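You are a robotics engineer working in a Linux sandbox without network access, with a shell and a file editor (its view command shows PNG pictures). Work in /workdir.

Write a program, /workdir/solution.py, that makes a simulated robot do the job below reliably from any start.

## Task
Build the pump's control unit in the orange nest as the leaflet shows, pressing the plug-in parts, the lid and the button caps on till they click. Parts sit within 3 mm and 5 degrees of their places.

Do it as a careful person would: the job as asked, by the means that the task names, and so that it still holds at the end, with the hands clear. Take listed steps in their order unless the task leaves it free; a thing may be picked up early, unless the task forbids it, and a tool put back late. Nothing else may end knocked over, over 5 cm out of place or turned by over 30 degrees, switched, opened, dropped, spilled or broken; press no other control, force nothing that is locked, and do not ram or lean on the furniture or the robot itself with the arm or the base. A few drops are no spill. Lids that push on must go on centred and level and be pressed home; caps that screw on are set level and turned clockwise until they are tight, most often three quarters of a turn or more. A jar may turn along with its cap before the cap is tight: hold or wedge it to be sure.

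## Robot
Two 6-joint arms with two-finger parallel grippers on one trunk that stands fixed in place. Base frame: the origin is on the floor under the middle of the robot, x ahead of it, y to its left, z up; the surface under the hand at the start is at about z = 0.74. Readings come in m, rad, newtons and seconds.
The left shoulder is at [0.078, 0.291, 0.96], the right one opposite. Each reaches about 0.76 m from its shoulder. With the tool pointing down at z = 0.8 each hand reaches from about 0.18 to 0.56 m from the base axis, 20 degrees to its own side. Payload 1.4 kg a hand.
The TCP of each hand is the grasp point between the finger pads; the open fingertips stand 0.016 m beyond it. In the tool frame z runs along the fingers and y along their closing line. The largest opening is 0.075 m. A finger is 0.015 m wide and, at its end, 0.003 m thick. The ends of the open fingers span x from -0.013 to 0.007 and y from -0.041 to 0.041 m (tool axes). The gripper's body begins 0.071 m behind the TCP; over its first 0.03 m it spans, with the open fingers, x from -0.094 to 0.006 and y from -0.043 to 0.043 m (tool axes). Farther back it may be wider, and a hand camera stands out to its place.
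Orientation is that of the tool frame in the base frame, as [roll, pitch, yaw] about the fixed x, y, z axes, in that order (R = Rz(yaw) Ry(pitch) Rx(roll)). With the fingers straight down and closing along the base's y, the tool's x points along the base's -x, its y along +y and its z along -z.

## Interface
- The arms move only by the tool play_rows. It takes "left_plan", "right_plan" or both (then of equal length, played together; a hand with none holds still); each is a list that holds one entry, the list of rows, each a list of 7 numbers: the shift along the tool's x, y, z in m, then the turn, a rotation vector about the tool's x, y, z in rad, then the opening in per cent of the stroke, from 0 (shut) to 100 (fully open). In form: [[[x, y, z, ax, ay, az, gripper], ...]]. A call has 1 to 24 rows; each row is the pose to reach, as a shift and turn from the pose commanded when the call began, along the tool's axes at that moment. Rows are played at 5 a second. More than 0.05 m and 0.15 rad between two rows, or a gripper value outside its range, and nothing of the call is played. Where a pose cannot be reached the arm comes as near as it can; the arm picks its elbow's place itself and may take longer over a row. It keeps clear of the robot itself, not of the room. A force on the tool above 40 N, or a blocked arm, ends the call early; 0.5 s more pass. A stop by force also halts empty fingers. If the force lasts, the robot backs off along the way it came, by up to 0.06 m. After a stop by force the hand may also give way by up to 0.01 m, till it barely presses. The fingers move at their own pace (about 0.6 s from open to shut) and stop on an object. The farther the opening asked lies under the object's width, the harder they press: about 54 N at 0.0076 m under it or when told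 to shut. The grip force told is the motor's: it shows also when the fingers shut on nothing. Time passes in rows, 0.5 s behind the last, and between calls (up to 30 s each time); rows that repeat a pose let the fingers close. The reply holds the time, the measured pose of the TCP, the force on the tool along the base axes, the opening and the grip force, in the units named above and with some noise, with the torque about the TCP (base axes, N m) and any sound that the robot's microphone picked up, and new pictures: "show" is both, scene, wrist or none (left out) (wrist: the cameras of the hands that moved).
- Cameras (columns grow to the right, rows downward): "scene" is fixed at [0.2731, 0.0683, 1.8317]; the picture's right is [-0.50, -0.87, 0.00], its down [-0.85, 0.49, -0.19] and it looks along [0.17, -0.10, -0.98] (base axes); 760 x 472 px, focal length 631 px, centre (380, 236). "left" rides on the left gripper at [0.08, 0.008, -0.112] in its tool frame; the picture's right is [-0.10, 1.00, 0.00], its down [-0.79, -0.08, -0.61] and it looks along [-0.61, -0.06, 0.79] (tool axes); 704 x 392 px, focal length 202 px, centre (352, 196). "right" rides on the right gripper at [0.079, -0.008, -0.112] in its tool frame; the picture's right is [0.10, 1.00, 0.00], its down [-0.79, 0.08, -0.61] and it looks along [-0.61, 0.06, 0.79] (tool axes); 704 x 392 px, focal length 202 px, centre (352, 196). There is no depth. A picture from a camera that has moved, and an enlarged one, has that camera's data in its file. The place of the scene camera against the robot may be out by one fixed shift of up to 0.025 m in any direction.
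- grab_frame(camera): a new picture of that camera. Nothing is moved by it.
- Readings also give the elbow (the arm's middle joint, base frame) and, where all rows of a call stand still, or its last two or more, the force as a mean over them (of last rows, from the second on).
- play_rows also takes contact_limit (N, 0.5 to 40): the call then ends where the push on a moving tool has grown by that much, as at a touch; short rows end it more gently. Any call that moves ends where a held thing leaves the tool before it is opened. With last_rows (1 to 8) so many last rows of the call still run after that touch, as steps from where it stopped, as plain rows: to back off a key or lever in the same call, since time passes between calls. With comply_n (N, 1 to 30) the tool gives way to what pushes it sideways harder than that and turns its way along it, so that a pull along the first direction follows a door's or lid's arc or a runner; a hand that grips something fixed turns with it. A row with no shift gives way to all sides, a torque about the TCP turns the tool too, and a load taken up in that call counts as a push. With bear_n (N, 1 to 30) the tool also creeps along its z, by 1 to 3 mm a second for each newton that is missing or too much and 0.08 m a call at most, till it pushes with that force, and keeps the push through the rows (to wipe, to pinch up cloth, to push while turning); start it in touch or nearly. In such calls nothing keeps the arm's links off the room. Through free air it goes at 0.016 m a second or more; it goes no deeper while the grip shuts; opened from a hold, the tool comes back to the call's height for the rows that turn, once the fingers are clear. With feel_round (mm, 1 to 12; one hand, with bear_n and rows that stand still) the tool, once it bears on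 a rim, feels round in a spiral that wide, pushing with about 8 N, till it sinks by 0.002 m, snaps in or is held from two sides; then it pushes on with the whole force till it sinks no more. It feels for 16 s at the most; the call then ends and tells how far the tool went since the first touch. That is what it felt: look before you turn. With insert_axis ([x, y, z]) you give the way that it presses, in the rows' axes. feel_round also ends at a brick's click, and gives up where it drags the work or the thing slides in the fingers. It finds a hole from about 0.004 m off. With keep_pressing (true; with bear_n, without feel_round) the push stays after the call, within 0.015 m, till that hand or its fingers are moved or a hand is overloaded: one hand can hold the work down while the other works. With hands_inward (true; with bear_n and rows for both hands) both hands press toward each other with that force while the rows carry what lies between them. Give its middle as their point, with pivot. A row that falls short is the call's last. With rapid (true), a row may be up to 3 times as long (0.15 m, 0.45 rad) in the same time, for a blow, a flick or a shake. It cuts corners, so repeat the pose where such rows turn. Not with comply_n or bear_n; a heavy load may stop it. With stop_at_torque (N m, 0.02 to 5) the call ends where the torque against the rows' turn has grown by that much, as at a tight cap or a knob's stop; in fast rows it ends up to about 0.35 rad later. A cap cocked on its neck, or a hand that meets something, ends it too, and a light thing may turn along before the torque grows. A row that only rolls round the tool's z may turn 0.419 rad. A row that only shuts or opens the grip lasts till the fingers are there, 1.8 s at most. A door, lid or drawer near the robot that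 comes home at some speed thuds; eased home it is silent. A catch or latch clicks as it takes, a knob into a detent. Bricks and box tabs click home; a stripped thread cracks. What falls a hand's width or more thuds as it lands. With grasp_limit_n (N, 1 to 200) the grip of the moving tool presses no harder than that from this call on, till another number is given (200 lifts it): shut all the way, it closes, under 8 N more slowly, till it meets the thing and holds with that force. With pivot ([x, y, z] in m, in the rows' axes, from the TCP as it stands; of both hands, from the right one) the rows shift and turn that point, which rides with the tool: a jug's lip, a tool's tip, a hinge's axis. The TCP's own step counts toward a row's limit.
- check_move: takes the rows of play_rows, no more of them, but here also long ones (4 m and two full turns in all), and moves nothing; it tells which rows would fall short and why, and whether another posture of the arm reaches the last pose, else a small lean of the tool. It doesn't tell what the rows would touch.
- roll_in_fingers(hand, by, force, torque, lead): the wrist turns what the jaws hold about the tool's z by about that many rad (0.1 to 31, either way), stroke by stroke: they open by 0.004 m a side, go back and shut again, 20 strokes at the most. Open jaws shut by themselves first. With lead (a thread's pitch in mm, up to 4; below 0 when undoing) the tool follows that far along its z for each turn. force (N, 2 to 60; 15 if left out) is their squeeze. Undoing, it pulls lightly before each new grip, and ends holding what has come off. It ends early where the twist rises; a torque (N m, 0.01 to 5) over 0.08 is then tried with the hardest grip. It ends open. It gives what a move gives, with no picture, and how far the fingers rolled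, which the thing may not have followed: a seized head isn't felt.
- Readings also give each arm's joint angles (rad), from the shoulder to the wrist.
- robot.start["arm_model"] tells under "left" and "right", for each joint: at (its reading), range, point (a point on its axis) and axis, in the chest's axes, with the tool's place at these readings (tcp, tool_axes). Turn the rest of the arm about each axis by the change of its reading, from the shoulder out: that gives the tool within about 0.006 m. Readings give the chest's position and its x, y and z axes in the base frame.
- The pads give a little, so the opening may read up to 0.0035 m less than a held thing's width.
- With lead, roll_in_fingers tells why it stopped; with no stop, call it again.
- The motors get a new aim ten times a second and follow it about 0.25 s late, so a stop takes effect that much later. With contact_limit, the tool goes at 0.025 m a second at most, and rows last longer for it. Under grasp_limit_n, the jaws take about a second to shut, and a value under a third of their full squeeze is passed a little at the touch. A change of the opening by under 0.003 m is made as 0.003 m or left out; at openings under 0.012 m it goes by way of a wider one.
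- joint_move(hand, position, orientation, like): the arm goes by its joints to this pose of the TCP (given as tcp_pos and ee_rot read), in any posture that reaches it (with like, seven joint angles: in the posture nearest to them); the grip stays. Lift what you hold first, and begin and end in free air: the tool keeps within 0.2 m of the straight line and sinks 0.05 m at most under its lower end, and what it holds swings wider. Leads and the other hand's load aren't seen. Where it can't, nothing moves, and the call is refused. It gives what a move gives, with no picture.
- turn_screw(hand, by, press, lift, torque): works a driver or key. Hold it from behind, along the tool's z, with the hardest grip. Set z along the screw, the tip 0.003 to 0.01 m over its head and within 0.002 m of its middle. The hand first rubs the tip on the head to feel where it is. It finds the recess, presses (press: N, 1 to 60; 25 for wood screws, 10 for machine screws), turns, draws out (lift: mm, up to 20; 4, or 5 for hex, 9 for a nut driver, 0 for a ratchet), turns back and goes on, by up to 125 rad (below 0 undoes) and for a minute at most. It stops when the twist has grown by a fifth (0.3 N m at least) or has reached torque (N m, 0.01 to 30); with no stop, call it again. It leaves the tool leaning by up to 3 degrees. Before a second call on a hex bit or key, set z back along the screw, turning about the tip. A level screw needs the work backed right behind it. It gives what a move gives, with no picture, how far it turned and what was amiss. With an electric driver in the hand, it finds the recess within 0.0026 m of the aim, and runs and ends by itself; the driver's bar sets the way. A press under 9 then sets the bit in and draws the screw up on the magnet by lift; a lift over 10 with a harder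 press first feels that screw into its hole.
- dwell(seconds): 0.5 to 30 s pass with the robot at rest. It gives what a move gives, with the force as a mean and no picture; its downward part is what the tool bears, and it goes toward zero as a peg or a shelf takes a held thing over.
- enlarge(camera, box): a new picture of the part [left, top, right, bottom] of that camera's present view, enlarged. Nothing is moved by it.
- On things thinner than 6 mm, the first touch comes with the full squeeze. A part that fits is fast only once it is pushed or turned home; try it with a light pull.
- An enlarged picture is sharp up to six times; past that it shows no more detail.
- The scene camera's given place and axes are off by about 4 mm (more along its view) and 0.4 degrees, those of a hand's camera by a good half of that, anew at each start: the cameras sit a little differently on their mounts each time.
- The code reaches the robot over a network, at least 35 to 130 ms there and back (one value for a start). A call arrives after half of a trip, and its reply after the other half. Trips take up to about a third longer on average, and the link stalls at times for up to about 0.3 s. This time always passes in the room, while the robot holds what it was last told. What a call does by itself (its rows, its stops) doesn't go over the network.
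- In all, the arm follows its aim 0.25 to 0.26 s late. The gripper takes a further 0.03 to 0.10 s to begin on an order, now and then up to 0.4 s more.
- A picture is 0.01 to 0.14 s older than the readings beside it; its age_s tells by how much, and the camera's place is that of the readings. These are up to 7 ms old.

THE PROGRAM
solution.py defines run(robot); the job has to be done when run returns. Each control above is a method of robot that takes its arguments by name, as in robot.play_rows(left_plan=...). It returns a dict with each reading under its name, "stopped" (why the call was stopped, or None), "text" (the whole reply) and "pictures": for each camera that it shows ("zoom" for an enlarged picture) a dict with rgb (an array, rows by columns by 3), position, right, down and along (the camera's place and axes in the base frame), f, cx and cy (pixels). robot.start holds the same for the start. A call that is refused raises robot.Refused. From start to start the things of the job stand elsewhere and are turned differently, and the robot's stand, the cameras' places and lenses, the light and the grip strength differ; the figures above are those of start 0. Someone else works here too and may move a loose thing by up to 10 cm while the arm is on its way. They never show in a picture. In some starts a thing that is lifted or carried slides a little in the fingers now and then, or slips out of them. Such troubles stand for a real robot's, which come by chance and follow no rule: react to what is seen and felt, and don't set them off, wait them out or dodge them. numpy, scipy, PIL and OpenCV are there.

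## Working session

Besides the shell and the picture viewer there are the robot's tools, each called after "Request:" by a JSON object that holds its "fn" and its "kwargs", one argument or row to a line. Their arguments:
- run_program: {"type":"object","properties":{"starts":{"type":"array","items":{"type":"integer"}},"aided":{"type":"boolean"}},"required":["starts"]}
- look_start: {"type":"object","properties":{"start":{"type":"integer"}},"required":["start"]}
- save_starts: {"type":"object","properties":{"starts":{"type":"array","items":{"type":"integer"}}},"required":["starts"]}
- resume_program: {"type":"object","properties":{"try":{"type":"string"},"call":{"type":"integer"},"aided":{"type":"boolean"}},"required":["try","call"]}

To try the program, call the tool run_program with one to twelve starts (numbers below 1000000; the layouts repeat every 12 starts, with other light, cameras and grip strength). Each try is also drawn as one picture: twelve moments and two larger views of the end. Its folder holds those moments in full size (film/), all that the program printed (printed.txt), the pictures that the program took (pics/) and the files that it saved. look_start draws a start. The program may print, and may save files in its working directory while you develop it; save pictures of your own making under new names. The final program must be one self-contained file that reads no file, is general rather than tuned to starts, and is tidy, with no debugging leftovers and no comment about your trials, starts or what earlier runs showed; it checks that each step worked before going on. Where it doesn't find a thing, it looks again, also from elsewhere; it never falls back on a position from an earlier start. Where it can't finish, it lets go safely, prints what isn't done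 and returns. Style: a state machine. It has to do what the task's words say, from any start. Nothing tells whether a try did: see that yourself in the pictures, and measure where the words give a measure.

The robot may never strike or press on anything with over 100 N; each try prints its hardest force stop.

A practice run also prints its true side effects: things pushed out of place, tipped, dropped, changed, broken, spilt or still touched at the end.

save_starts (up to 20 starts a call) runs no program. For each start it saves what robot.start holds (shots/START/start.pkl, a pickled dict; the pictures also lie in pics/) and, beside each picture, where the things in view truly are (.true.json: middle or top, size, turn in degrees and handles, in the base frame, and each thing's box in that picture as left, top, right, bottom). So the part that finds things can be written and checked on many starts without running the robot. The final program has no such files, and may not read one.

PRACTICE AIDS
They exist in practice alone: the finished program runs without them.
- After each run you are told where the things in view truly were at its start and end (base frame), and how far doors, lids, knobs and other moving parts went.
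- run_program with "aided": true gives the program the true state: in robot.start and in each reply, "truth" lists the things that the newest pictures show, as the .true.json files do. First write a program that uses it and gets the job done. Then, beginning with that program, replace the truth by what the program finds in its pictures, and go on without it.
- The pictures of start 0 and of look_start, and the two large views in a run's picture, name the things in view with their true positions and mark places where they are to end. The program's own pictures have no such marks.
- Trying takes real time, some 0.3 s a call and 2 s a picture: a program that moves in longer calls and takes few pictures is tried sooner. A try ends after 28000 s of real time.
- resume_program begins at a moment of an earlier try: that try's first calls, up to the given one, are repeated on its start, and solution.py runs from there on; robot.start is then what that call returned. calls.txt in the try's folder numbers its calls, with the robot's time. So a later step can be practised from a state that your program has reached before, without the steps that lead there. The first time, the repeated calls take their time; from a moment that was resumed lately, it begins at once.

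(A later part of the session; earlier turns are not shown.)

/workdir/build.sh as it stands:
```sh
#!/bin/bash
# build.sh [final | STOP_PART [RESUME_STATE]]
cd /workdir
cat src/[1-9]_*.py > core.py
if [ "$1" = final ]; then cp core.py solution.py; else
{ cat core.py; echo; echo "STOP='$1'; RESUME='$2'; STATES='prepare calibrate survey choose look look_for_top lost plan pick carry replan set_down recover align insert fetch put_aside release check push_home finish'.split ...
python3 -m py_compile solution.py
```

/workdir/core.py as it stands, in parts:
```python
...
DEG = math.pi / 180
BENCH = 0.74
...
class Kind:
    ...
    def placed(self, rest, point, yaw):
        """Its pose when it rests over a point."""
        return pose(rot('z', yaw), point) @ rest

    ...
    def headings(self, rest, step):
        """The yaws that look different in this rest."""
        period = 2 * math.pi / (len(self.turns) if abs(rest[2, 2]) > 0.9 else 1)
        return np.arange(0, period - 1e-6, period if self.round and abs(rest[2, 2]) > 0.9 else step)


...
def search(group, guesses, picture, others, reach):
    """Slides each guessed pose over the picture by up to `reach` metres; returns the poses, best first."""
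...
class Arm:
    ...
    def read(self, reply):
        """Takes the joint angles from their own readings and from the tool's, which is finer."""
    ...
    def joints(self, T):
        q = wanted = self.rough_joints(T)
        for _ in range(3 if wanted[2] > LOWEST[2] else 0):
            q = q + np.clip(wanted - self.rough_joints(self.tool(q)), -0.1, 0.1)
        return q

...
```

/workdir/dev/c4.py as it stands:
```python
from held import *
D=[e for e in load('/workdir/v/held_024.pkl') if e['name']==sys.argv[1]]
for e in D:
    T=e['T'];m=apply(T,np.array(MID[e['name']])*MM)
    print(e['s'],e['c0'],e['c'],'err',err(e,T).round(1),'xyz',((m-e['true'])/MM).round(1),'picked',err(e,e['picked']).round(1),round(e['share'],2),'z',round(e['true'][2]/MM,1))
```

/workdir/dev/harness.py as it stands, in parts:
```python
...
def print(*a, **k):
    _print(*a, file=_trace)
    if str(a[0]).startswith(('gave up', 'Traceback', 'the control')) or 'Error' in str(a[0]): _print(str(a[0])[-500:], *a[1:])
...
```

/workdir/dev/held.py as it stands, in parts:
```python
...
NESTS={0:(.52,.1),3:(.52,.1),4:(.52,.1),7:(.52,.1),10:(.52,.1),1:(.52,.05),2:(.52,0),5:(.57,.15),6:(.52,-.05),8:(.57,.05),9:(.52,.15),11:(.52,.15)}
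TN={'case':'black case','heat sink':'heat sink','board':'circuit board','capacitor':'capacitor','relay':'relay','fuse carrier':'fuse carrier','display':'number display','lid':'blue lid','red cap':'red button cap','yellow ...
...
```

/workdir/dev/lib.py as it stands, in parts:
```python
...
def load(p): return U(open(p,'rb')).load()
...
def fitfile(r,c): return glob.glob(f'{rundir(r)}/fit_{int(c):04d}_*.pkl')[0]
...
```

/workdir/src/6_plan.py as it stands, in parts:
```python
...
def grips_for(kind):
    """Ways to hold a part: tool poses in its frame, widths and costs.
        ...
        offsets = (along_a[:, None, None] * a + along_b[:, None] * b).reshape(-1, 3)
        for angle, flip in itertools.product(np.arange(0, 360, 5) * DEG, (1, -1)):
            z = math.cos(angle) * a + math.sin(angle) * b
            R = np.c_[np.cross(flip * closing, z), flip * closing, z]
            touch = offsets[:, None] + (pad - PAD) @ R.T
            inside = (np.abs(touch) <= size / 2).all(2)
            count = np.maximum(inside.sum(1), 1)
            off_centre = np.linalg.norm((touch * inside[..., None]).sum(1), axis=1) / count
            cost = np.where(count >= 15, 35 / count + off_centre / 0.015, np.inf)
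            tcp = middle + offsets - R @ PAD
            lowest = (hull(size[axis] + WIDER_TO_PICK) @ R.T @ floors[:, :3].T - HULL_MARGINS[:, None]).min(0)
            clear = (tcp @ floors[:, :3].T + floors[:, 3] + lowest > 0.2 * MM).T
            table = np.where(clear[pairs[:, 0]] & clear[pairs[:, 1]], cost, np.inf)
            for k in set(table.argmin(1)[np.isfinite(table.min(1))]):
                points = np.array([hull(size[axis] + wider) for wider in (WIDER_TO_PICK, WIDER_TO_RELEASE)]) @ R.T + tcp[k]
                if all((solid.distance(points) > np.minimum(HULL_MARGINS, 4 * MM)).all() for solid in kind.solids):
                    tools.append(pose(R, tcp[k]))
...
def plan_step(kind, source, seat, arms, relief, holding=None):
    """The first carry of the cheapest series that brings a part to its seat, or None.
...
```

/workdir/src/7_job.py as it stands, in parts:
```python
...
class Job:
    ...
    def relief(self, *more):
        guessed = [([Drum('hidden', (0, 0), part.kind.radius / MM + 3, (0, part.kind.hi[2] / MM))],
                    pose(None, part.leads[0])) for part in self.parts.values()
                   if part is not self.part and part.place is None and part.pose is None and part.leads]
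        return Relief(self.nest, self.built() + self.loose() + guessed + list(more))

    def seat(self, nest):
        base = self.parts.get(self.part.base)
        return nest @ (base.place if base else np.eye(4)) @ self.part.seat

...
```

View /workdir/v/o.png

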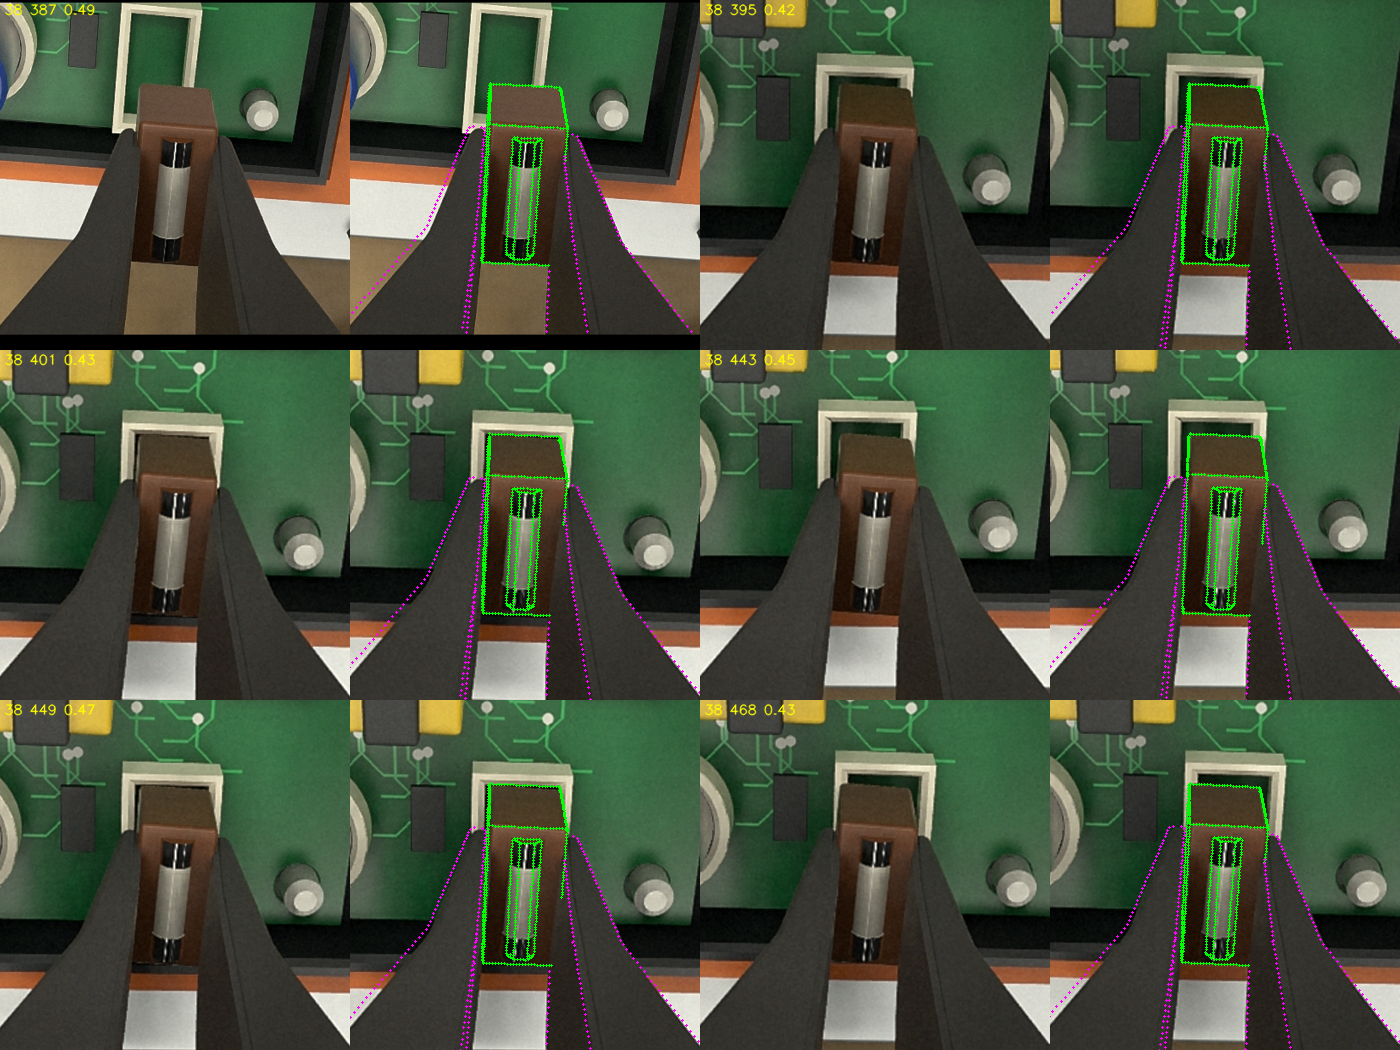

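```bash
cd /workdir/dev; python3 held.py 025; sed -i 's/held_024/held_025/' c4.py; python3 c4.py 'fuse carrier' | cut -c1-150
```

```text
fitted
case          n= 27 median [-0.53  0.25  0.02] sd [0.82 0.41 0.39] depth range [-1.6  -1.35  0.35  1.71]
heat sink     n= 28 median [ 0.24 -0.22 -0.14] sd [0.35 0.5  0.36] depth range [-0.46 -0.15  0.63  0.83]
board         n= 27 median [-0.58  0.37  0.16] sd [0.59 0.36 0.46] depth range [-2.1  -1.28 -0.04  0.23]
capacitor     n= 32 median [ 1.18 -0.1  -0.18] sd [0.68 0.7  0.58] depth range [-0.54  0.29  1.72  1.88]
relay         n= 43 median [ 0.46 -0.1  -0.08] sd [0.88 0.42 0.35] depth range [-0.78 -0.46  1.56  2.52]
fuse carrier  n= 62 median [ 0.7  -0.02 -0.37] sd [0.97 0.48 0.64] depth range [-2.02 -0.23  1.67  2.21]
display       n= 41 median [ 0.88 -0.27 -0.01] sd [0.72 0.38 0.44] depth range [-0.56 -0.28  1.71  2.01]
lid           n= 34 median [-0.79  0.03  0.03] sd [1.23 0.67 1.18] depth range [-3.63 -1.63  0.22  0.7 ]
red cap       n= 34 median [ 0.52  0.15 -0.12] sd [0.7  0.63 0.57] depth range [-0.54 -0.07  1.64  2.12]
yellow cap    n= 26 median [ 0.82  0.03 -0.17] sd [1.45 0.48 0.74] depth range [-0.64 -0.36  3.65  4.13]
white cap     n= 72 median [-0.24 -0.05 -0.13] sd [0.72 0.64 0.71] depth range [-1.3  -0.9   0.75  1.94]
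as picked
case          n= 27 median [-2.15  1.17 -0.86] sd [1.13 0.8  0.77] depth range [-4.87 -4.21 -1.22 -0.63]
heat sink     n= 28 median [ 0.17 -0.74 -0.39] sd [0.51 0.86 0.28] depth range [-0.86 -0.57  0.84  0.99]
board         n= 27 median [-0.6  -0.08  0.02] sd [0.78 0.88 0.51] depth range [-3.03 -1.38 -0.08  0.03]
capacitor     n= 32 median [ 0.67 -0.19 -0.35] sd [1.42 0.77 0.6 ] depth range [-0.81 -0.3   3.31  4.9 ]
relay         n= 43 median [ 0.38 -0.77 -0.35] sd [1.18 0.63 0.34] depth range [-0.87 -0.69  2.32  2.9 ]
fuse carrier  n= 62 median [ 1.36 -0.78 -0.07] sd [0.67 0.72 0.45] depth range [-0.4   0.78  2.33  2.73]
display       n= 41 median [ 0.71 -1.27 -0.09] sd [0.99 0.86 0.53] depth range [-1.53 -0.87  1.58  2.49]
lid           n= 34 median [-0.68  0.44 -0.32] sd [1.75 1.13 1.13] depth range [-5.46 -3.62  0.72  1.03]
red cap       n= 34 median [ 1.99 -0.43 -0.42] sd [1.61 1.39 0.59] depth range [-1.63 -0.77  3.76  4.48]
yellow cap    n= 26 median [ 1.64 -0.29 -0.24] sd [1.17 1.04 0.71] depth range [-0.96 -0.43  2.61  2.98]
white cap     n= 72 median [-0.23 -0.7  -0.26] sd [1.85 1.33 0.75] depth range [-2.53 -1.83  3.01  3.5 ]
36 569 573 err [1.7 1.5 0.7] xyz [ 1.   2.  -0.8] picked [2.4 0.5 0.3] 0.46 z 822.4
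36 569 587 err [0.3 0.6 0.7] xyz [0.8 0.5 0. ] picked [ 1.  -0.4  0.3] 0.47 z 783.5
36 569 591 err [-0.1 -0.3  1.1] xyz [ 1.1 -0.5 -0.1] picked [ 0.8 -1.3  0.8] 0.46 z 781.7
37 445 449 err [ 0.8 -0.6  0.1] xyz [ 0.4 -0.1 -0.9] picked [1.1 0.7 0.2] 0.55 z 818.6
37 445 456 err [ 1.3 -0.4 -0.3] xyz [ 0.8  0.4 -1.1] picked [ 1.5  0.9 -0.2] 0.59 z 782.7
38 384 388 err [ 0.6  0.6 -1.5] xyz [ 1.6 -0.6 -0.3] picked [ 1.3 -0.4 -0.9] 0.52 z 819.9
38 384 393 err [ 1.3  0.3 -0.2] xyz [ 0.3 -0.7 -1.1] picked [ 1.9 -0.7  0.3] 0.46 z 783.0
38 384 395 err [ 0.9  0.6 -0.6] xyz [ 0.7 -0.8 -0.6] picked [ 1.4 -0.5 -0.1] 0.42 z 781.0
38 384 403 err [ 1.3  0.4 -0.7] xyz [ 0.8 -0.8 -1.1] picked [ 1.8 -0.6 -0.1] 0.4 z 779.9
38 384 414 err [ 1.4 -0.1 -1.1] xyz [ 1.1 -0.4 -1.3] picked [ 1.6 -1.1 -0.6] 0.43 z 782.6
38 384 419 err [ 1.6 -0.1 -0.6] xyz [ 0.7 -0.5 -1.5] picked [ 1.6 -0.7 -0.1] 0.41 z 781.6
38 384 423 err [ 1.7 -0.2 -0.5] xyz [ 0.6 -0.5 -1.7] picked [ 1.5 -1.2  0.1] 0.41 z 782.3
38 384 433 err [-0.2  0.6 -0.7] xyz [ 0.7 -0.4  0.4] picked [ 1.3 -0.5 -0. ] 0.5 z 779.6
38 384 443 err [ 0.1  0.8 -1. ] xyz [ 1.  -0.7  0.3] picked [ 1.3 -0.2 -0.4] 0.45 z 779.3
38 384 451 err [ 0.5 -0.1 -1.1] xyz [ 1.1 -0.  -0.5] picked [ 1.4 -1.1 -0.5] 0.41 z 779.7
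38 384 458 err [ 0.9  0.6 -0.9] xyz [ 1.  -0.8 -0.6] picked [ 1.2 -0.4 -0.4] 0.43 z 779.4
38 384 460 err [ 0.6  0.6 -0.6] xyz [ 0.7 -0.7 -0.3] picked [ 1.2 -0.4 -0.1] 0.48 z 779.6
38 384 462 err [ 1.7 -0.2 -0.3] xyz [ 0.3 -0.5 -1.6] picked [ 1.6 -1.2  0.3] 0.42 z 780.4
38 384 470 err [-0.2 -0.  -0.8] xyz [0.8 0.1 0.2] picked [ 1.2 -1.1 -0.1] 0.41 z 777.9
38 384 476 err [ 0.9  0.5 -1. ] xyz [ 1.1 -0.7 -0.6] picked [ 1.4 -0.6 -0.6] 0.41 z 781.3
38 384 484 err [ 0.7  0.3 -1.3] xyz [ 1.3 -0.5 -0.5] picked [ 1.1 -0.7 -0.6] 0.45 z 777.7
38 384 489 err [ 1.   0.2 -0.3] xyz [ 0.4 -0.5 -0.8] picked [ 1.9 -0.8  0.1] 0.49 z 783.0
38 384 493 err [ 1.   0.6 -1.1] xyz [ 1.2 -0.8 -0.7] picked [ 1.3 -0.5 -0.5] 0.41 z 778.4
38 384 501 err [ 1.1  0.1 -1.2] xyz [ 1.2 -0.4 -1. ] picked [ 1.8 -0.9 -0.6] 0.48 z 778.7
38 384 506 err [ 0.7 -0.1 -0.9] xyz [ 0.9 -0.2 -0.7] picked [ 1.7 -1.  -0.3] 0.46 z 780.9
38 384 508 err [-2.1  0.1 -1.1] xyz [1.  0.8 1.9] picked [ 1.1 -0.8 -0.5] 0.48 z 779.3
38 384 515 err [-0.2 -0.6 -1. ] xyz [ 1.   0.7 -0. ] picked [ 1.7 -1.6 -0.4] 0.44 z 778.7
38 384 523 err [ 0.2 -0.5 -0.8] xyz [ 0.8  0.3 -0.4] picked [ 1.5 -1.5 -0.1] 0.52 z 781.7
38 384 531 err [-0.2  0.1 -0.2] xyz [0.2 0.1 0.2] picked [ 1.2 -1.   0.4] 0.51 z 780.4
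38 384 536 err [ 0.1  0.3 -0.4] xyz [ 0.4 -0.3  0.1] picked [ 1.2 -0.7  0.2] 0.46 z 779.5
38 384 547 err [ 0.5 -0.3 -0.3] xyz [ 0.2  0.1 -0.5] picked [ 1.1 -1.3  0.4] 0.37 z 780.4
38 384 556 err [ 0.3  0.6 -0.2] xyz [ 0.3 -0.7 -0.1] picked [ 1.3 -0.4  0.3] 0.51 z 779.2
38 384 564 err [ 1.2  0.2 -0.2] xyz [ 0.3 -0.7 -1. ] picked [ 1.  -0.8  0.4] 0.43 z 776.6
38 384 579 err [ 0.5 -0.2 -0.9] xyz [ 0.9  0.1 -0.5] picked [ 1.  -1.2 -0.4] 0.46 z 778.9
38 384 581 err [ 0.7 -0.2 -0.9] xyz [ 1.  -0.  -0.7] picked [ 1.3 -1.1 -0.4] 0.48 z 779.5
38 384 584 err [ 0.  -0.6 -0.9] xyz [ 0.8  0.7 -0.3] picked [ 1.1 -0.9 -0.2] 0.49 z 779.7
38 384 588 err [ 0.1 -0.1 -0.6] xyz [ 0.6  0.2 -0.1] picked [ 0.8 -1.1 -0. ] 0.56 z 780.3
38 384 593 err [-1.8 -0.4 -0.5] xyz [0.5 1.1 1.5] picked [ 1.5 -1.3  0.1] 0.44 z 780.6
38 384 596 err [-3.  -0.5 -0.7] xyz [0.6 1.7 2.6] picked [ 1.8 -1.1 -0. ] 0.45 z 778.5
40 438 442 err [0.2 0.1 0.9] xyz [ 0.9  0.2 -0.1] picked [ 1.8 -0.6  0.5] 0.43 z 818.3
40 438 449 err [0.4 0.5 0.6] xyz [ 0.7  0.6 -0.2] picked [ 2.1 -0.3  0.1] 0.46 z 779.7
41 404 408 err [ 0.4 -1.1 -0.1] xyz [-0.3  0.1 -1.1] picked [-0.4 -1.9 -0.4] 0.58 z 819.6
41 404 415 err [ 0.2 -0.7 -0.2] xyz [-0.2  0.2 -0.7] picked [-0.6 -1.5 -0.5] 0.52 z 780.1
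41 404 426 err [-0.2 -0.1  0.2] xyz [-0.2 -0.1  0. ] picked [-0.4 -1.  -0.2] 0.55 z 780.8
42 558 562 err [1.  0.6 1.1] xyz [ 1.   1.2 -0.3] picked [ 1.4 -1.4  0.9] 0.45 z 821.5
42 558 569 err [1.6 0.3 0.4] xyz [ 0.3  1.3 -1. ] picked [ 1.9 -1.6  0.2] 0.47 z 784.0
42 558 577 err [ 1.  -0.5  0.6] xyz [ 0.6  0.3 -1.1] picked [ 1.7 -2.3  0.5] 0.49 z 781.9
42 558 588 err [ 0.9 -0.3  0.2] xyz [ 0.1  0.4 -0.9] picked [ 1.4 -2.1 -0. ] 0.43 z 784.2
43 496 500 err [ 1.   0.4 -0.9] xyz [-0.8  0.9 -0.7] picked [ 1.6  0.2 -1.5] 0.55 z 821.4
43 496 507 err [ 0.3  0.4 -0.1] xyz [-0.   0.5 -0. ] picked [ 1.5  0.3 -0.6] 0.42 z 779.9
44 499 503 err [ 1.5 -0.3 -0.4] xyz [ 1.2  0.5 -0.9] picked [ 0.5  0.  -0.2] 0.57 z 819.4
44 499 517 err [ 1.7 -0.2 -0. ] xyz [ 1.5  0.1 -0.9] picked [ 1.2 -0.1 -0.1] 0.51 z 778.1
44 499 519 err [ 0.7 -0.  -1. ] xyz [ 0.5  1.  -0.3] picked [ 0.9  0.1 -0.8] 0.5 z 781.7
44 499 530 err [ 2.   0.4 -0.1] xyz [ 2.   0.2 -0.5] picked [2.5 0.6 0.2] 0.52 z 778.1
44 499 541 err [ 1.2 -0.   0. ] xyz [ 1.   0.  -0.5] picked [2.8 0.1 0.2] 0.51 z 780.4
44 499 546 err [ 1.1  0.6 -1.1] xyz [1.2 1.2 0. ] picked [ 2.7  0.7 -0.8] 0.53 z 782.4
45 393 397 err [-1.5 -0.3  0.2] xyz [ 0.1 -0.9  1.3] picked [ 1.6 -0.  -0. ] 0.43 z 821.7
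45 393 411 err [-0.6  0.   0.1] xyz [ 0.1 -0.3  0.6] picked [ 2.4  0.3 -0.2] 0.45 z 780.5
46 384 388 err [ 2.5 -0.6  0.5] xyz [ 1.5 -0.6 -2. ] picked [ 0.4 -0.9  0.4] 0.52 z 820.1
46 384 394 err [ 2.3 -1.1  1.1] xyz [ 1.  -1.1 -2.3] picked [ 0.3 -1.4  1. ] 0.53 z 781.1
47 449 453 err [ 0.9 -0.2  0.2] xyz [ 0.2  0.2 -0.9] picked [ 2.7 -2.2 -0. ] 0.44 z 824.2
47 449 465 err [ 0.6  0.2 -0.4] xyz [-0.3  0.5 -0.5] picked [ 2.4 -1.7 -0.5] 0.42 z 779.9
```

```bash
cd /workdir/dev; cat > c12.py <<'E'
from held import *
import re
run,name=sys.argv[1],sys.argv[2]
for d in sorted(glob.glob(f'/workdir/runs/{run}*')):
    s=int(d.split('start')[1]);n=np.array(NESTS[s%12])*1000
    log={l[0]:l for l in pickle.load(open(d+'/log.pkl','rb'))[0]}
    marks=[(int(m[1]),m[2],m[3].strip()) for m in (re.match(r'\[(\d+) .*\] (\w+) (.*)',l) for l in open(d+'/trace.txt')) if m]
    for (a,st,nm),(b,nxt,_) in zip(marks,marks[1:]):
        if st=='insert' and nm==name:
            out=[]
            for c in range(a,b+1):
                ts=[t for t in log[c][3].get('truth',[]) or [] if t['name']==TN[name]]
                if ts:
                    t=min(ts,key=lambda t:np.linalg.norm(np.array(t['centre'][:2])*1000-n))
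                    out.append(f"{t['centre'][0]*1000-n[0]:.0f},{t['centre'][1]*1000-n[1]:.0f},{t['centre'][2]*1000-700:.0f} t{t.get('tilt',0):.0f}")
            print(s,a,' | '.join(out),nxt)
E
python3 c12.py 025 'fuse carrier'; python3 - <<'E'
import pickle
log=pickle.load(open('/workdir/runs/025_start38/log.pkl','rb'))[0]
for l in log[399:401]: print(l[0],l[1],[t for t in l[3].get('truth',[]) if t['name'] in('fuse carrier','circuit board')])
E
```

```text
36 591 12,-47,81 t0 | 12,-47,75 t0 | 12,-47,74 t0 | 12,-47,72 t1 | 12,-47,68 t1 release
37 456 12,-45,82 t1 | 11,-46,75 t0 | 11,-46,74 t0 | 11,-46,72 t0 | 11,-46,68 t0 release
38 395 12,-44,81 t1 | 11,-45,75 t0 | 11,-45,74 t0 | 11,-45,74 t0 | 11,-45,74 t0 | 11,-45,74 t0 | 11,-45,74 t0 | 8,-46,79 t1 align
38 443 11,-45,79 t1 | 11,-45,75 t1 | 11,-45,74 t1 | 11,-45,74 t1 | 11,-45,74 t1 | 11,-45,74 t1 | 11,-45,74 t1 | 7,-47,79 t1 align
38 462 11,-46,80 t1 | 9,-46,75 t0 | 9,-46,75 t0 | 9,-46,75 t0 | 9,-47,75 t0 | 9,-47,75 t0 | 9,-47,75 t0 | 3,-49,77 t1 align
38 476 11,-44,81 t1 | 11,-45,75 t0 | 11,-45,74 t0 | 11,-45,74 t1 | 11,-45,74 t1 | 11,-45,74 t1 | 11,-45,74 t1 | 6,-47,77 t1 align
38 493 11,-45,78 t1 | 11,-45,75 t1 | 11,-45,74 t1 | 11,-45,74 t1 | 11,-45,74 t1 | 11,-45,74 t1 | 11,-45,74 t1 | 6,-47,78 t1 align
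38 515 12,-46,78 t1 | 13,-45,76 t1 | 13,-45,76 t1 | 13,-45,76 t1 | 13,-45,76 t1 | 13,-45,76 t1 | 13,-45,76 t1 | 10,-46,81 t2 align
38 556 10,-46,79 t1 | 7,-47,76 t0 | 7,-47,76 t1 | 7,-47,75 t1 | 7,-47,75 t1 | 7,-47,76 t1 | 7,-47,76 t1 | 1,-50,76 t1 align
40 449 11,-46,79 t1 | 11,-46,75 t0 | 11,-46,74 t0 | 11,-46,72 t0 | 11,-46,68 t0 release
41 426 13,-46,81 t1 | 13,-46,75 t1 | 13,-46,74 t1 | 12,-46,72 t1 | 12,-46,68 t1 release
42 588 14,-44,84 t2 | 12,-46,76 t2 | 12,-46,74 t2 | 12,-46,73 t2 | 12,-46,68 t2 release
43 507 13,-47,80 t0 | 12,-46,75 t0 | 12,-46,74 t0 | 12,-46,72 t0 | 12,-46,68 t0 release
44 546 13,-46,83 t1 | 11,-47,75 t1 | 11,-47,74 t1 | 11,-47,68 t1 release
45 411 13,-45,80 t0 | 11,-45,75 t1 | 11,-45,74 t1 | 11,-45,73 t1 | 11,-45,68 t1 release
46 394 12,-45,81 t0 | 12,-46,76 t0 | 12,-46,74 t0 | 12,-46,72 t0 | 12,-46,68 t0 release
47 465 12,-46,79 t2 | 11,-45,75 t1 | 11,-45,74 t1 | 11,-45,72 t1 | 11,-45,68 t1 release
400 play_rows [{'name': 'circuit board', 'centre': [0.519, -0.01, 0.771], 'size': [0.103, 0.09, 0.028], 'yaw': -90.0, 'tilt': 0, 'foot_top_z': [0.757, 0.784]}, {'name': 'fuse carrier', 'centre': [0.531, -0.045, 0.774], 'size': [0.024, 0.012, 0.019], 'yaw': 87.0, 'tilt': 0, 'foot_top_z': [0.764, 0.784]}]
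401 enlarge [{'name': 'circuit board', 'centre': [0.519, -0.01, 0.771], 'size': [0.103, 0.09, 0.028], 'yaw': -90.0, 'tilt': 0, 'foot_top_z': [0.757, 0.784]}, {'name': 'fuse carrier', 'centre': [0.531, -0.045, 0.774], 'size': [0.024, 0.012, 0.019], 'yaw': 87.0, 'tilt': 0, 'foot_top_z': [0.764, 0.784]}]
```

```bash
cd /workdir/dev; cat > c13.py <<'E'
from held import *
import re
run=sys.argv[1]
D=load(f'/workdir/v/held_{run}.pkl');logs={}
def tyaw(e):
    if e['s'] not in logs: logs[e['s']]={l[0]:l[3] for l in pickle.load(open(f'/workdir/runs/{run}_start{e["s"]}/log.pkl','rb'))[0]}
    t=[t for t in logs[e['s']][e['c']]['truth'] if t['name']==TN[e['name']]][0]
    pic,fs=load(fitfile(f'{run}_start{e["s"]}',e['c']));S=max([x for x in fs if x[7]=='see_station' and (len(x[0])>1 or e['name']=='case')],key=lambda x:x[6][1])[6][0]
    return t['yaw']+90+math.degrees(math.atan2(S[1,0],S[0,0]))
def yaw(T): return math.degrees(math.atan2(T[1,0],T[0,0]))
def w(a): return (a+45)%90-45
if __name__=='__main__':
  for n in ['case','heat sink','board','relay','fuse carrier','display','lid']:
    print(n)
    G={}
    for e in D:
        if e['name']==n:
            e['tyaw']=tyaw(e)
            G.setdefault((e['s'],e['c0']),[]).append((w(yaw(e['T'])-e['tyaw']),w(yaw(e['picked'])-e['tyaw'])))
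    print('  ',' | '.join(f'{k[0]}: {np.mean(v,0)[0]:.1f} ({np.mean(v,0)[1]:.1f})' for k,v in G.items()))
E
python3 c13.py 025
```

```text
case
   36: 0.2 (0.2) | 37: 0.2 (-0.1) | 38: 0.0 (0.1) | 39: 0.2 (0.2) | 40: -0.0 (-0.2) | 41: 0.2 (0.0) | 42: 0.0 (-0.1) | 43: -0.5 (-0.6) | 44: -0.1 (0.5) | 44: -0.0 (-0.0) | 45: -0.4 (-0.4) | 46: 0.0 (-0.2) | 47: -0.1 (0.1)
heat sink
   36: -0.0 (0.0) | 37: 0.1 (0.2) | 38: -0.0 (-0.1) | 40: 0.2 (0.2) | 41: 0.1 (0.0) | 42: -0.1 (0.2) | 43: 0.0 (0.2) | 44: -0.9 (0.2) | 45: 0.1 (0.2) | 46: -0.1 (-0.0) | 47: -0.1 (0.4)
board
   36: -0.2 (-0.4) | 37: 0.1 (0.1) | 38: 0.1 (0.0) | 40: 0.1 (0.2) | 41: 0.1 (0.0) | 42: -0.2 (-0.5) | 43: -0.0 (0.0) | 44: 0.2 (0.1) | 45: 0.1 (-0.0) | 46: 0.4 (0.3) | 47: 0.1 (0.3)
relay
   36: -1.4 (0.2) | 37: 0.0 (0.0) | 38: -0.3 (-0.2) | 40: -1.3 (-0.1) | 41: 0.0 (0.3) | 42: 1.8 (-0.3) | 43: 0.2 (-0.4) | 44: -1.0 (-0.4) | 45: -0.6 (-0.4) | 46: 1.0 (0.4) | 47: -0.2 (0.2)
fuse carrier
   36: -1.1 (-0.2) | 37: -0.3 (-0.1) | 38: 2.3 (0.0) | 40: -0.4 (-0.2) | 41: 0.2 (0.7) | 42: -1.2 (-0.4) | 43: -0.8 (0.1) | 44: -0.6 (-0.4) | 45: -0.4 (0.2) | 46: -0.6 (-0.0) | 47: -0.7 (0.1)
display
   36: 0.0 (0.1) | 37: 0.4 (-0.1) | 38: 0.0 (-0.1) | 40: 0.0 (-0.1) | 41: -0.6 (-0.4) | 42: -0.2 (-0.3) | 43: -0.0 (0.0) | 44: 0.3 (0.2) | 45: 0.2 (0.0) | 46: 0.2 (0.2) | 47: 0.2 (0.2)
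lid
   36: -0.0 (-0.0) | 37: 0.1 (0.1) | 38: -0.1 (-0.3) | 40: -0.0 (-0.1) | 41: -0.8 (-0.7) | 42: -0.2 (-0.2) | 43: -0.1 (-0.2) | 44: 0.9 (0.7) | 44: 0.4 (0.3) | 45: -0.1 (-0.3) | 46: -0.3 (-0.3) | 47: -0.0 (0.0)
```

```bash
cd /workdir/dev; cat > c14.py <<'E'
from held import *
import re
for run in sys.argv[1:]:
  for d in sorted(glob.glob(f'/workdir/runs/{run}*')):
    s=int(d.split('start')[1]);n=np.array(NESTS[s%12])*1000
    try: L=pickle.load(open(d+'/log.pkl','rb'))[0]
    except: continue
    log={l[0]:l for l in L}
    lines=open(d+'/trace.txt').read().split('\n');cur=None;pickt=0
    for i,l in enumerate(lines):
        m=re.match(r'\[(\d+) (\d+)s .*\] (\w+) (.*)',l)
        if m:
            if m[3]=='recover' and cur and re.search('empty|left the|leaves|slip|out of',lines[i-1]):
                c=int(m[1]);name=m[4].strip();ts=None
                tcp=log[c][3].get('left_tcp_pos'),log[c][3].get('right_tcp_pos')
                for k in range(c+1,min(c+25,len(L))):
                    ts=[t for t in log[k][3].get('truth',[]) or [] if t['name']==TN[name]]
                    if ts: break
                print(run,s,c,name,'in',cur[3],f'{int(m[2])-int(cur[2])}s',[(np.round(np.array(t['centre'])*1000-[*n,740]).astype(int).tolist(),t.get('tilt')) for t in ts or []],lines[i-1][18:50])
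            cur=m
E
python3 c14.py 022 023 024 025
```

```text
022 14 118 heat sink in carry 4s [([-221, 258, 7], 90)] stopped in row 9 (left hand): th
022 14 177 heat sink in carry 5s [([-128, 277, 7], 90)] stopped in row 13 (left hand): t
022 15 98 case in carry 4s [([-27, 99, 25], 7)] stopped in row 10 (left hand): t
024 26 225 capacitor in carry 3s [([-201, -268, 10], 90)] stopped in row 5 (right hand): t
024 29 619 lid in carry 1s [([-239, 15, 23], 0)] stopped in row 7 (left hand): th
024 31 149 case in carry 5s [([-40, 185, 10], 0)] stopped in row 10 (left hand): t
024 31 300 relay in carry 4s [([-36, -236, 6], 90)] stopped in row 6 (right hand): t
024 31 606 red cap in carry 2s [([-3, -330, 6], 0)] stopped in row 6 (right hand): t
024 35 419 fuse carrier in carry 5s [([-150, -218, 12], 90)] stopped in row 16 (right hand): 
025 36 238 capacitor in set_down 2s [([-137, 174, 15], 180)] stopped in row 5 (left hand): th
025 36 372 relay in carry 6s [([-94, 123, 6], 90)] stopped in row 16 (left hand): t
025 36 496 fuse carrier in carry 6s [([-116, -79, 6], 90)] stopped in row 17 (left hand): t
025 36 806 yellow cap in set_down 2s [([-165, -64, 6], 180)] stopped in row 7 (right hand): t
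025 38 222 capacitor in carry 5s [([-101, -342, 10], 90)] stopped in row 15 (right hand): 
025 41 177 board in carry 1s [([-223, 224, 14], 0)] stopped in row 5 (left hand): th
025 41 232 capacitor in carry 5s [([-179, 103, 10], 90)] stopped in row 12 (left hand): t
025 41 248 capacitor in carry 4s [([-217, 142, 10], 90)] stopped in row 7 (left hand): th
025 42 150 board in carry 1s [([-109, 357, 14], 0)] stopped in row 7 (left hand): th
025 42 164 board in carry 6s [([-161, 278, 14], 0)] stopped in row 15 (left hand): t
025 42 347 relay in carry 4s [([-232, 73, 6], 90)] stopped in row 5 (left hand): th
025 43 288 capacitor in carry 5s [([-111, 79, 10], 90)] stopped in row 13 (left hand): t
025 43 529 display in carry 5s [([-269, -294, 9], 77)] stopped in row 10 (right hand): 
025 43 757 yellow cap in carry 6s [([-139, -2, 8], 90)] stopped in row 15 (left hand): t
025 45 188 board in set_down 3s [([-185, 194, 14], 0)] stopped in row 8 (left hand): th
025 45 452 display in carry 6s [([-192, -127, 9], 77)] stopped in row 15 (right hand): 
```

```bash
cd /workdir; cp -r src v/src_ctx8; cat src/1_geo.py | sed -n 12,81p; sed -n '/^def cast/,$p' src/2_solid.py; sed -n '/^LOOKS/,/^SIDES/p' src/2_solid.py; cat dev/t7.py
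```

```text
import cv2
import numpy as np
from scipy.optimize import least_squares
from scipy.spatial.transform import Rotation

MM = 0.001
DEG = math.pi / 180
BENCH = 0.74
UP = np.array([0, 0, 1.0])


# ---------------------------------------------------------------- rigid motions

def rot(axis, angle):
    c, s = math.cos(angle), math.sin(angle)
    if axis == 'x':
        return np.array([[1, 0, 0], [0, c, -s], [0, s, c]])
    if axis == 'y':
        return np.array([[c, 0, s], [0, 1, 0], [-s, 0, c]])
    return np.array([[c, -s, 0], [s, c, 0], [0, 0, 1]])


def pose(R=None, p=(0, 0, 0)):
    T = np.eye(4)
    if R is not None:
        T[:3, :3] = R
    T[:3, 3] = p
    return T


def inv(T):
    return pose(T[:3, :3].T, -T[:3, :3].T @ T[:3, 3])


def apply(T, points):
    return np.asarray(points) @ T[:3, :3].T + T[:3, 3]


def from_twist(v):
    """Pose from a shift and a rotation vector."""
    return pose(Rotation.from_rotvec(v[3:]).as_matrix(), v[:3])


def to_twist(T):
    return np.r_[T[:3, 3], Rotation.from_matrix(T[:3, :3]).as_rotvec()]


def gap(T, goal, point):
    """The shift of a point that rides on T, and the turn, that lead to the goal."""
    return np.r_[apply(goal, point) - apply(T, point), to_twist(goal @ inv(T))[3:]]


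def shifted(T, by):
    T = T.copy()
    T[..., :3, 3] += by
    return T


def turned(T, rotvec, about):
    R = Rotation.from_rotvec(rotvec).as_matrix()
    return pose(R, about - R @ about) @ T


def unit(v):
    return v / np.maximum(np.linalg.norm(v, axis=-1, keepdims=True), 1e-12)


def ramp(x, zero, one):
    return np.clip((x - zero) / (one - zero), 0, 1)
def cast(bodies, eye, rays):
    """First hits of rays on bodies (pairs of solids and pose): range, normal and colour."""
    reach = np.full(len(rays), np.inf)
    normal = np.zeros((len(rays), 3))
    colour = np.full(len(rays), COLOURS.index('bench'))
    for solids, T in bodies:
        R = T[:3, :3]
        origin, local = (eye - T[:3, 3]) @ R, rays @ R
        for solid in solids:
            middle = (solid.lo + solid.hi) / 2 - origin
            aside = middle @ middle - (local @ middle) ** 2
            near = np.flatnonzero(aside < ((solid.hi - solid.lo) ** 2).sum() / 4)
            if not len(near):
                continue
            t0, t1, n, _ = solid.span(origin, local[near])
            if solid.hole:
                h0, h1, _, m = solid.hole.span(origin, local[near])
                inside = (h0 <= t0 + 1e-7) & (t0 < h1)
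                t0, n = np.where(inside, h1, t0), np.where(inside[:, None], m, n)
            hit = (t0 < t1 - 1e-7) & (t0 > 0) & (t0 < reach[near])
            near = near[hit]
            reach[near], normal[near], colour[near] = t0[hit], n[hit] @ R.T, COLOURS.index(solid.colour)
    return reach, normal, colour


def corners_of(solids):
    return np.concatenate([solid.corners for solid in solids])


def frame(colour, centre, inner, z, wall, chamfer=(0, 0)):
    """A rim round a rectangular (two half widths) or round (one radius) opening with a lead-in."""
    def piece(grow, z, **more):
        if len(inner) == 1:
            return Drum(colour, centre, inner[0] + grow, z, **more)
        return Block(colour, *[(c - r - grow, c + r + grow) for c, r in zip(centre, inner)], z, **more)

    low, high = (z[0], z[1] - chamfer[1]), (z[1] - chamfer[1], z[1])
    lead_in = [piece(wall, high, hole=piece(0, high, flare=chamfer[0]))] if chamfer[1] else []
    return [piece(wall, low, hole=piece(0, low))] + lead_in


def pin(colour, centre, radius, z, chamfer):
    neck = z[1] - chamfer[1]
    return [Drum(colour, centre, radius, (z[0], neck)), Drum(colour, centre, radius, (neck, z[1]), flare=-chamfer[0])]
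LOOKS = {
    'bench': ((150, 125, 88), (150, 125, 88)),
    'hidden': ((50, 50, 50), (50, 50, 50)),
    'finger': ((50, 48, 44), (50, 48, 44)),
    'black': ((80, 80, 80), (28, 27, 24)),
    'white': ((240, 240, 225), (165, 155, 130)),
    'metal': ((190, 190, 190), (110, 90, 65)),
    'mirror': ((190, 190, 190), (110, 90, 65)),
    'orange': ((245, 140, 70), (165, 75, 25)),
    'green': ((30, 130, 65), (15, 55, 25)),
    'yellow': ((220, 180, 30), (150, 115, 15)),
    'red': ((210, 40, 35), (130, 25, 15)),
    'brown': ((130, 85, 68), (65, 35, 18)),
    'navy': ((30, 55, 150), (22, 32, 85)),
    'blue': ((85, 175, 210), (45, 105, 120)),
}
COLOURS = list(LOOKS)
TOPS, SIDES = np.array(list(LOOKS.values()), float).transpose(1, 0, 2)


class Solid:
    """A convex piece of a part, bounded by planes, less an optional convex hole."""

    def __init__(self, colour, corners, normals, offsets, hole, bevel):
        self.colour, self.hole, self.bevel = colour, hole, bevel * MM
        scale = np.linalg.norm(normals, axis=1)
        self.normals, self.offsets = normals / scale[:, None], offsets / scale
        self.corners, self.lo, self.hi = corners, corners.min(0), corners.max(0)

    def distance(self, points):
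        """About how far outside it points are."""
        outside = (points @ self.normals.T - self.offsets).max(-1)
        if self.hole:
            outside = np.maximum(outside, (self.hole.offsets - points @ self.hole.normals.T)[..., 2:].min(-1))
        return outside

    def span(self, origin, rays):
        """Where rays enter and leave, and the normals facing them there."""
        rate = rays @ self.normals.T
        rate = np.where(np.abs(rate) < 1e-9, 1e-9, rate)
        t = (self.offsets - self.normals @ origin) / rate
        enter, leave = np.where(rate < 0, t, -np.inf), np.where(rate > 0, t, np.inf)
        return enter.max(1), leave.min(1), self.normals[enter.argmax(1)], -self.normals[leave.argmin(1)]


class Block(Solid):
    """A box given in mm. With flare its sides lean out by that much towards the top
    (one number, or four for -x, +x, -y, +y)."""

    def __init__(self, colour, x, y, z, hole=None, bevel=0.0, flare=0.0):
        a, b, c, d = np.ones(4) * flare
        height = z[1] - z[0]
        corners = np.array([(x[i] + k * (-a, b)[i], y[j] + k * (-c, d)[j], z[k])
                            for k in (0, 1) for i, j in ((0, 0), (1, 0), (1, 1), (0, 1))]) * MM
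        normals = np.array([(0, 0, -1), (0, 0, 1), (0, -height, -c), (height, 0, -b), (0, height, -d), (-height, 0, -a)],
                           float)
        super().__init__(colour, corners, normals, (normals * corners[[0, 4, 0, 1, 2, 3]]).sum(1), hole, bevel)

    def outline(self, eye, step):
        """Points on the edges, with their directions."""
        points, tangents = [], []
        for k in range(4):
            after = (k + 1) % 4
            for i, j, faces in ((k, after, [0, k + 2]), (k + 4, after + 4, [1, k + 2]),
                                (after, after + 4, [k + 2, after + 2])):
                start, run = self.corners[i], self.corners[j] - self.corners[i]
                count = int(math.sqrt(run @ run) / step + 0.5)
                if self.bevel:
                    a, b = self.normals[faces] @ (eye - start)
                    m = unit(np.abs([b, a]) if a * b < 0 else np.ones(2))
                    start = start + self.bevel * (m - 1) @ self.normals[faces]
                points.append(start + np.outer((np.arange(count) + 0.5) / max(count, 1), run))
                tangents.append(np.tile(unit(run), (count, 1)))
        return points, tangents


class Drum(Solid):
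    """A cylinder along z, given in mm. With flare its radius grows by that much towards the top."""

    def __init__(self, colour, centre, radius, z, hole=None, bevel=0.0, flare=0.0):
        self.centre, self.radii = np.array(centre, float) * MM, np.array([radius, radius + flare]) * MM
        angle = np.arange(20) * math.pi / 10
        out = np.c_[np.cos(angle), np.sin(angle)]
        corners = np.concatenate([np.c_[self.centre + r * out, np.full(20, h * MM)] for r, h in zip(self.radii, z)])
        normals = np.r_[[(0, 0, -1), (0, 0, 1)], np.c_[out, np.full(20, -flare / (z[1] - z[0]))]]
        offsets = (normals * corners[np.r_[0, 20, 0:20]]).sum(1) - np.r_[0, 0, np.full(20, 0.006 * radius * MM)]
        super().__init__(colour, corners, normals, offsets, hole, bevel)

    def outline(self, eye, step):
        """Points on the rims and on the two contour lines, with their directions."""
        points, tangents = [], []
        o = eye[:2] - self.centre
        for radius, z, up in zip(self.radii, (self.lo[2], self.hi[2]), (-1, 1)):
            count = max(8, int(2 * math.pi * radius / step))
            angle = 2 * math.pi * (np.arange(count) + 0.5) / count
            out = np.c_[np.cos(angle), np.sin(angle)]
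            a, b = out @ o - radius, np.full(count, up * (eye[2] - z))
            inset = self.bevel * (unit(np.where((a * b < 0)[:, None], np.abs(np.c_[b, a]), 1.0)) - 1)
            points.append(np.c_[self.centre + out * (radius + inset[:, :1]), z + up * inset[:, 1]])
            tangents.append(np.c_[-out[:, 1], out[:, 0], np.zeros(count)])
        height = self.hi[2] - self.lo[2]
        count = int(height / step + 0.5)
        if np.hypot(*o) > radius == self.radii[0] and count:
            z = self.lo[2] + height * (np.arange(count) + 0.5) / count
            for side in (-1, 1):
                angle = math.atan2(o[1], o[0]) + side * math.acos(radius / np.hypot(*o))
                xy = self.centre + radius * np.array([math.cos(angle), math.sin(angle)])
                points.append(np.c_[np.tile(xy, (count, 1)), z])
                tangents.append(np.tile([0, 0, 1.0], (count, 1)))
        return points, tangents


def cast(bodies, eye, rays):
    """First hits of rays on bodies (pairs of solids and pose): range, normal and colour."""
    reach = np.full(len(rays), np.inf)
    normal = np.zeros((len(rays), 3))
    colour = np.full(len(rays), COLOURS.index('bench'))
    for solids, T in bodies:
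        R = T[:3, :3]
        origin, local = (eye - T[:3, 3]) @ R, rays @ R
        for solid in solids:
            middle = (solid.lo + solid.hi) / 2 - origin
            aside = middle @ middle - (local @ middle) ** 2
            near = np.flatnonzero(aside < ((solid.hi - solid.lo) ** 2).sum() / 4)
            if not len(near):
                continue
            t0, t1, n, _ = solid.span(origin, local[near])
            if solid.hole:
                h0, h1, _, m = solid.hole.span(origin, local[near])
                inside = (h0 <= t0 + 1e-7) & (t0 < h1)
                t0, n = np.where(inside, h1, t0), np.where(inside[:, None], m, n)
            hit = (t0 < t1 - 1e-7) & (t0 > 0) & (t0 < reach[near])
            near = near[hit]
            reach[near], normal[near], colour[near] = t0[hit], n[hit] @ R.T, COLOURS.index(solid.colour)
    return reach, normal, colour


def corners_of(solids):
    return np.concatenate([solid.corners for solid in solids])


def frame(colour, centre, inner, z, wall, chamfer=(0, 0)):
    """A rim round a rectangular (two half widths) or round (one radius) opening with a lead-in."""
    def piece(grow, z, **more):
        if len(inner) == 1:
            return Drum(colour, centre, inner[0] + grow, z, **more)
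        return Block(colour, *[(c - r - grow, c + r + grow) for c, r in zip(centre, inner)], z, **more)

    low, high = (z[0], z[1] - chamfer[1]), (z[1] - chamfer[1], z[1])
    lead_in = [piece(wall, high, hole=piece(0, high, flare=chamfer[0]))] if chamfer[1] else []
    return [piece(wall, low, hole=piece(0, low))] + lead_in


def pin(colour, centre, radius, z, chamfer):
    neck = z[1] - chamfer[1]
    return [Drum(colour, centre, radius, (z[0], neck)), Drum(colour, centre, radius, (neck, z[1]), flare=-chamfer[0])]
from t21 import *
class R: start=pickle.load(open('/workdir/shots/0/start.pkl','rb'))
def truth_pose(k,t):
    rest=k.rests[1 if t['tilt']>45 else 0]
    return k.placed(rest,(*t['centre'][:2],BENCH),t['yaw']*DEG+(np.pi if k in(RELAY,FUSE) else 0))
FIT={r[0]:r[1] for r in pickle.load(open('/workdir/v/Rall.pkl','rb'))}
def setup(s):
    job=Job(R)
    for i,(s2,n,t,pic,f,nest) in enumerate(D):
        if s2!=s: continue
        job.nest=nest;k=NAMES[n]
        p=next((p for p in job.parts.values() if p.kind is k and p.pose is None),None)
        if p: p.pose=rested(k,FIT[i]) if 'cap' not in n or 'capa' in n else truth_pose(k,t)
    return job
def simulate(job,tag):
    line='';last=None
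    def d(a,T): return f'{math.degrees(math.acos(min(1,-T[2,2])))*np.sign(-T[2,0]):.0f}/e{np.degrees(a.joints(T))[2]:.0f}'
    state=job.choose
    try:
      while state!=job.finish:
        state=state()
        if state==job.look: job.part.place=np.eye(4);state=job.choose;line+='?'
        if state==job.pick:
            p,st=job.part,job.step;a=st.arm
            if p is not last: line+=' | '+p.name[:4]+':'
            last=p;far=f'[{d(a,st.source@st.grip)}]' if a.joints(st.source@st.grip)[2]<45*DEG or st.target is None else ''
            if st.target is None:
                spot=job.relief().free_spots(p.kind.radius,[(0.46,0.4*a.side)])[0];line+=f' FETCH {a.hand[0]}{st.width*1000:.0f}{far}'
                p.pose=shifted(p.pose,(spot-apply(p.pose,p.kind.middle))*(1,1,0));p.vetted=False
            else:
                line+=f' {a.hand[0]}{st.width*1000:.0f}{far}'+(f'>{d(a,st.target@st.grip)}' if st.final else '');p.pose=st.target
                if st.final: p.place=inv(job.nest)@job.seat(job.nest)
            state=job.choose
    except GiveUp as e: line+=f' GAVE UP {e} {(job.part.pose[:2,3]*1000).round()}'
    return f'{tag}{line}'
def layout(s): return simulate(setup(s),s)
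if __name__=='__main__':
    with mp.Pool(2) as p: print('\n'.join(p.map(layout,[int(a) for a in sys.argv[1:]] or range(12,24))))
```

```bash
cd /workdir/dev; cat > c15.py <<'E'
from lib import *
import time
job=load(sorted(glob.glob('/workdir/runs/025_start43/state_07[6-9]*.pkl'))[2])[0]
kind=job.part.kind;print(job.part.name,len(grips_for(kind)[0]))
def d(a,T): return f'{math.degrees(math.acos(min(1,-T[2,2])))*np.sign(-T[2,0]):.0f}/e{np.degrees(a.joints(T))[2]:.0f}'
for rest in kind.rests[1:]:
  for xy in ((0.38,0.1),(0.45,-0.3),(0.35,0.4)):
    for yaw in kind.headings(rest,60*DEG):
        T=kind.placed(rest,(*xy,BENCH),yaw);line=f'{xy} up={T[2,2]:.0f} yaw {yaw/DEG:.0f}:'
        for _ in range(5):
            st=plan_step(kind,T,job.seat(job.nest),job.arms,job.relief())
            if st is None: line+=' NONE';break
            line+=f' {st.arm.hand[0]}{st.width*1000:.0f}[{d(st.arm,st.source@st.grip)}>{d(st.arm,st.target@st.grip)} up{st.target[2,2]:.0f}]';T=st.target
            if st.final: break
        print(line)
E
cd ..; ./build.sh; cd dev; time python3 c15.py | head -8; cd ..; sed -i 's/np.where(count >= 15, 35/np.where(count >= 8, 35/' src/6_plan.py; ./build.sh; cd dev; time python3 c15.py
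```

```text
yellow cap 254
(0.38, 0.1) up=0 yaw 0: NONE
(0.38, 0.1) up=0 yaw 60: NONE
(0.38, 0.1) up=0 yaw 120: NONE
(0.38, 0.1) up=0 yaw 180: NONE
(0.38, 0.1) up=0 yaw 240: NONE
(0.38, 0.1) up=0 yaw 300: NONE
(0.45, -0.3) up=0 yaw 0: NONE
yellow cap 280
(0.38, 0.1) up=0 yaw 0: NONE
(0.38, 0.1) up=0 yaw 60: l12[5/e98>5/e119 up0] l16[50/e139>-40/e136 up1] l16[0/e117>0/e66 up1]
(0.38, 0.1) up=0 yaw 120: NONE
(0.38, 0.1) up=0 yaw 180: NONE
(0.38, 0.1) up=0 yaw 240: l12[5/e98>5/e119 up0] l16[50/e138>-40/e136 up1] l16[0/e117>0/e66 up1]
(0.38, 0.1) up=0 yaw 300: NONE
(0.45, -0.3) up=0 yaw 0: r12[0/e99>0/e86 up0] l16[50/e121>-40/e136 up1] l16[0/e117>0/e66 up1]
(0.45, -0.3) up=0 yaw 60: r12[0/e87>0/e86 up0] l16[50/e121>-40/e136 up1] l16[0/e117>0/e66 up1]
(0.45, -0.3) up=0 yaw 120: r16[50/e120>-40/e77 up1] l16[0/e77>0/e66 up1]
(0.45, -0.3) up=0 yaw 180: r16[50/e147>-40/e77 up1] l16[0/e77>0/e66 up1]
(0.45, -0.3) up=0 yaw 240: r16[50/e118>-40/e77 up1] l16[0/e77>0/e66 up1]
(0.45, -0.3) up=0 yaw 300: r12[0/e87>0/e91 up0] r16[50/e142>-40/e77 up1] l16[0/e77>0/e66 up1]
(0.35, 0.4) up=0 yaw 0: l12[0/e121>0/e114 up0] l16[50/e138>-40/e136 up1] l16[0/e117>0/e66 up1]
(0.35, 0.4) up=0 yaw 60: l16[-40/e69>50/e138 up1] l16[0/e117>0/e66 up1]
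(0.35, 0.4) up=0 yaw 120: l16[-40/e119>50/e138 up1] l16[0/e117>0/e66 up1]
(0.35, 0.4) up=0 yaw 180: l12[0/e121>0/e114 up0] l16[50/e139>-40/e136 up1] l16[0/e117>0/e66 up1]
(0.35, 0.4) up=0 yaw 240: l16[50/e154>-40/e136 up1] l16[0/e117>0/e66 up1]
(0.35, 0.4) up=0 yaw 300: l16[-40/e99>50/e138 up1] l16[0/e117>0/e66 up1]
(0.38, 0.1) up=-1 yaw 0: l16[-0/e92>-0/e127 up-1] l16[-40/e122>50/e121 up0] r16[50/e135>-40/e77 up1] l16[0/e77>0/e66 up1]
(0.45, -0.3) up=-1 yaw 0: r16[-40/e102>50/e135 up0] l16[50/e121>-40/e136 up1] l16[0/e117>0/e66 up1]
(0.35, 0.4) up=-1 yaw 0: l16[-40/e133>50/e121 up0] r16[50/e135>-40/e77 up1] l16[0/e77>0/e66 up1]
real	0m25.494s
user	0m26.020s
sys	0m1.607s

real	0m39.702s
user	0m42.248s
sys	0m2.446s
```

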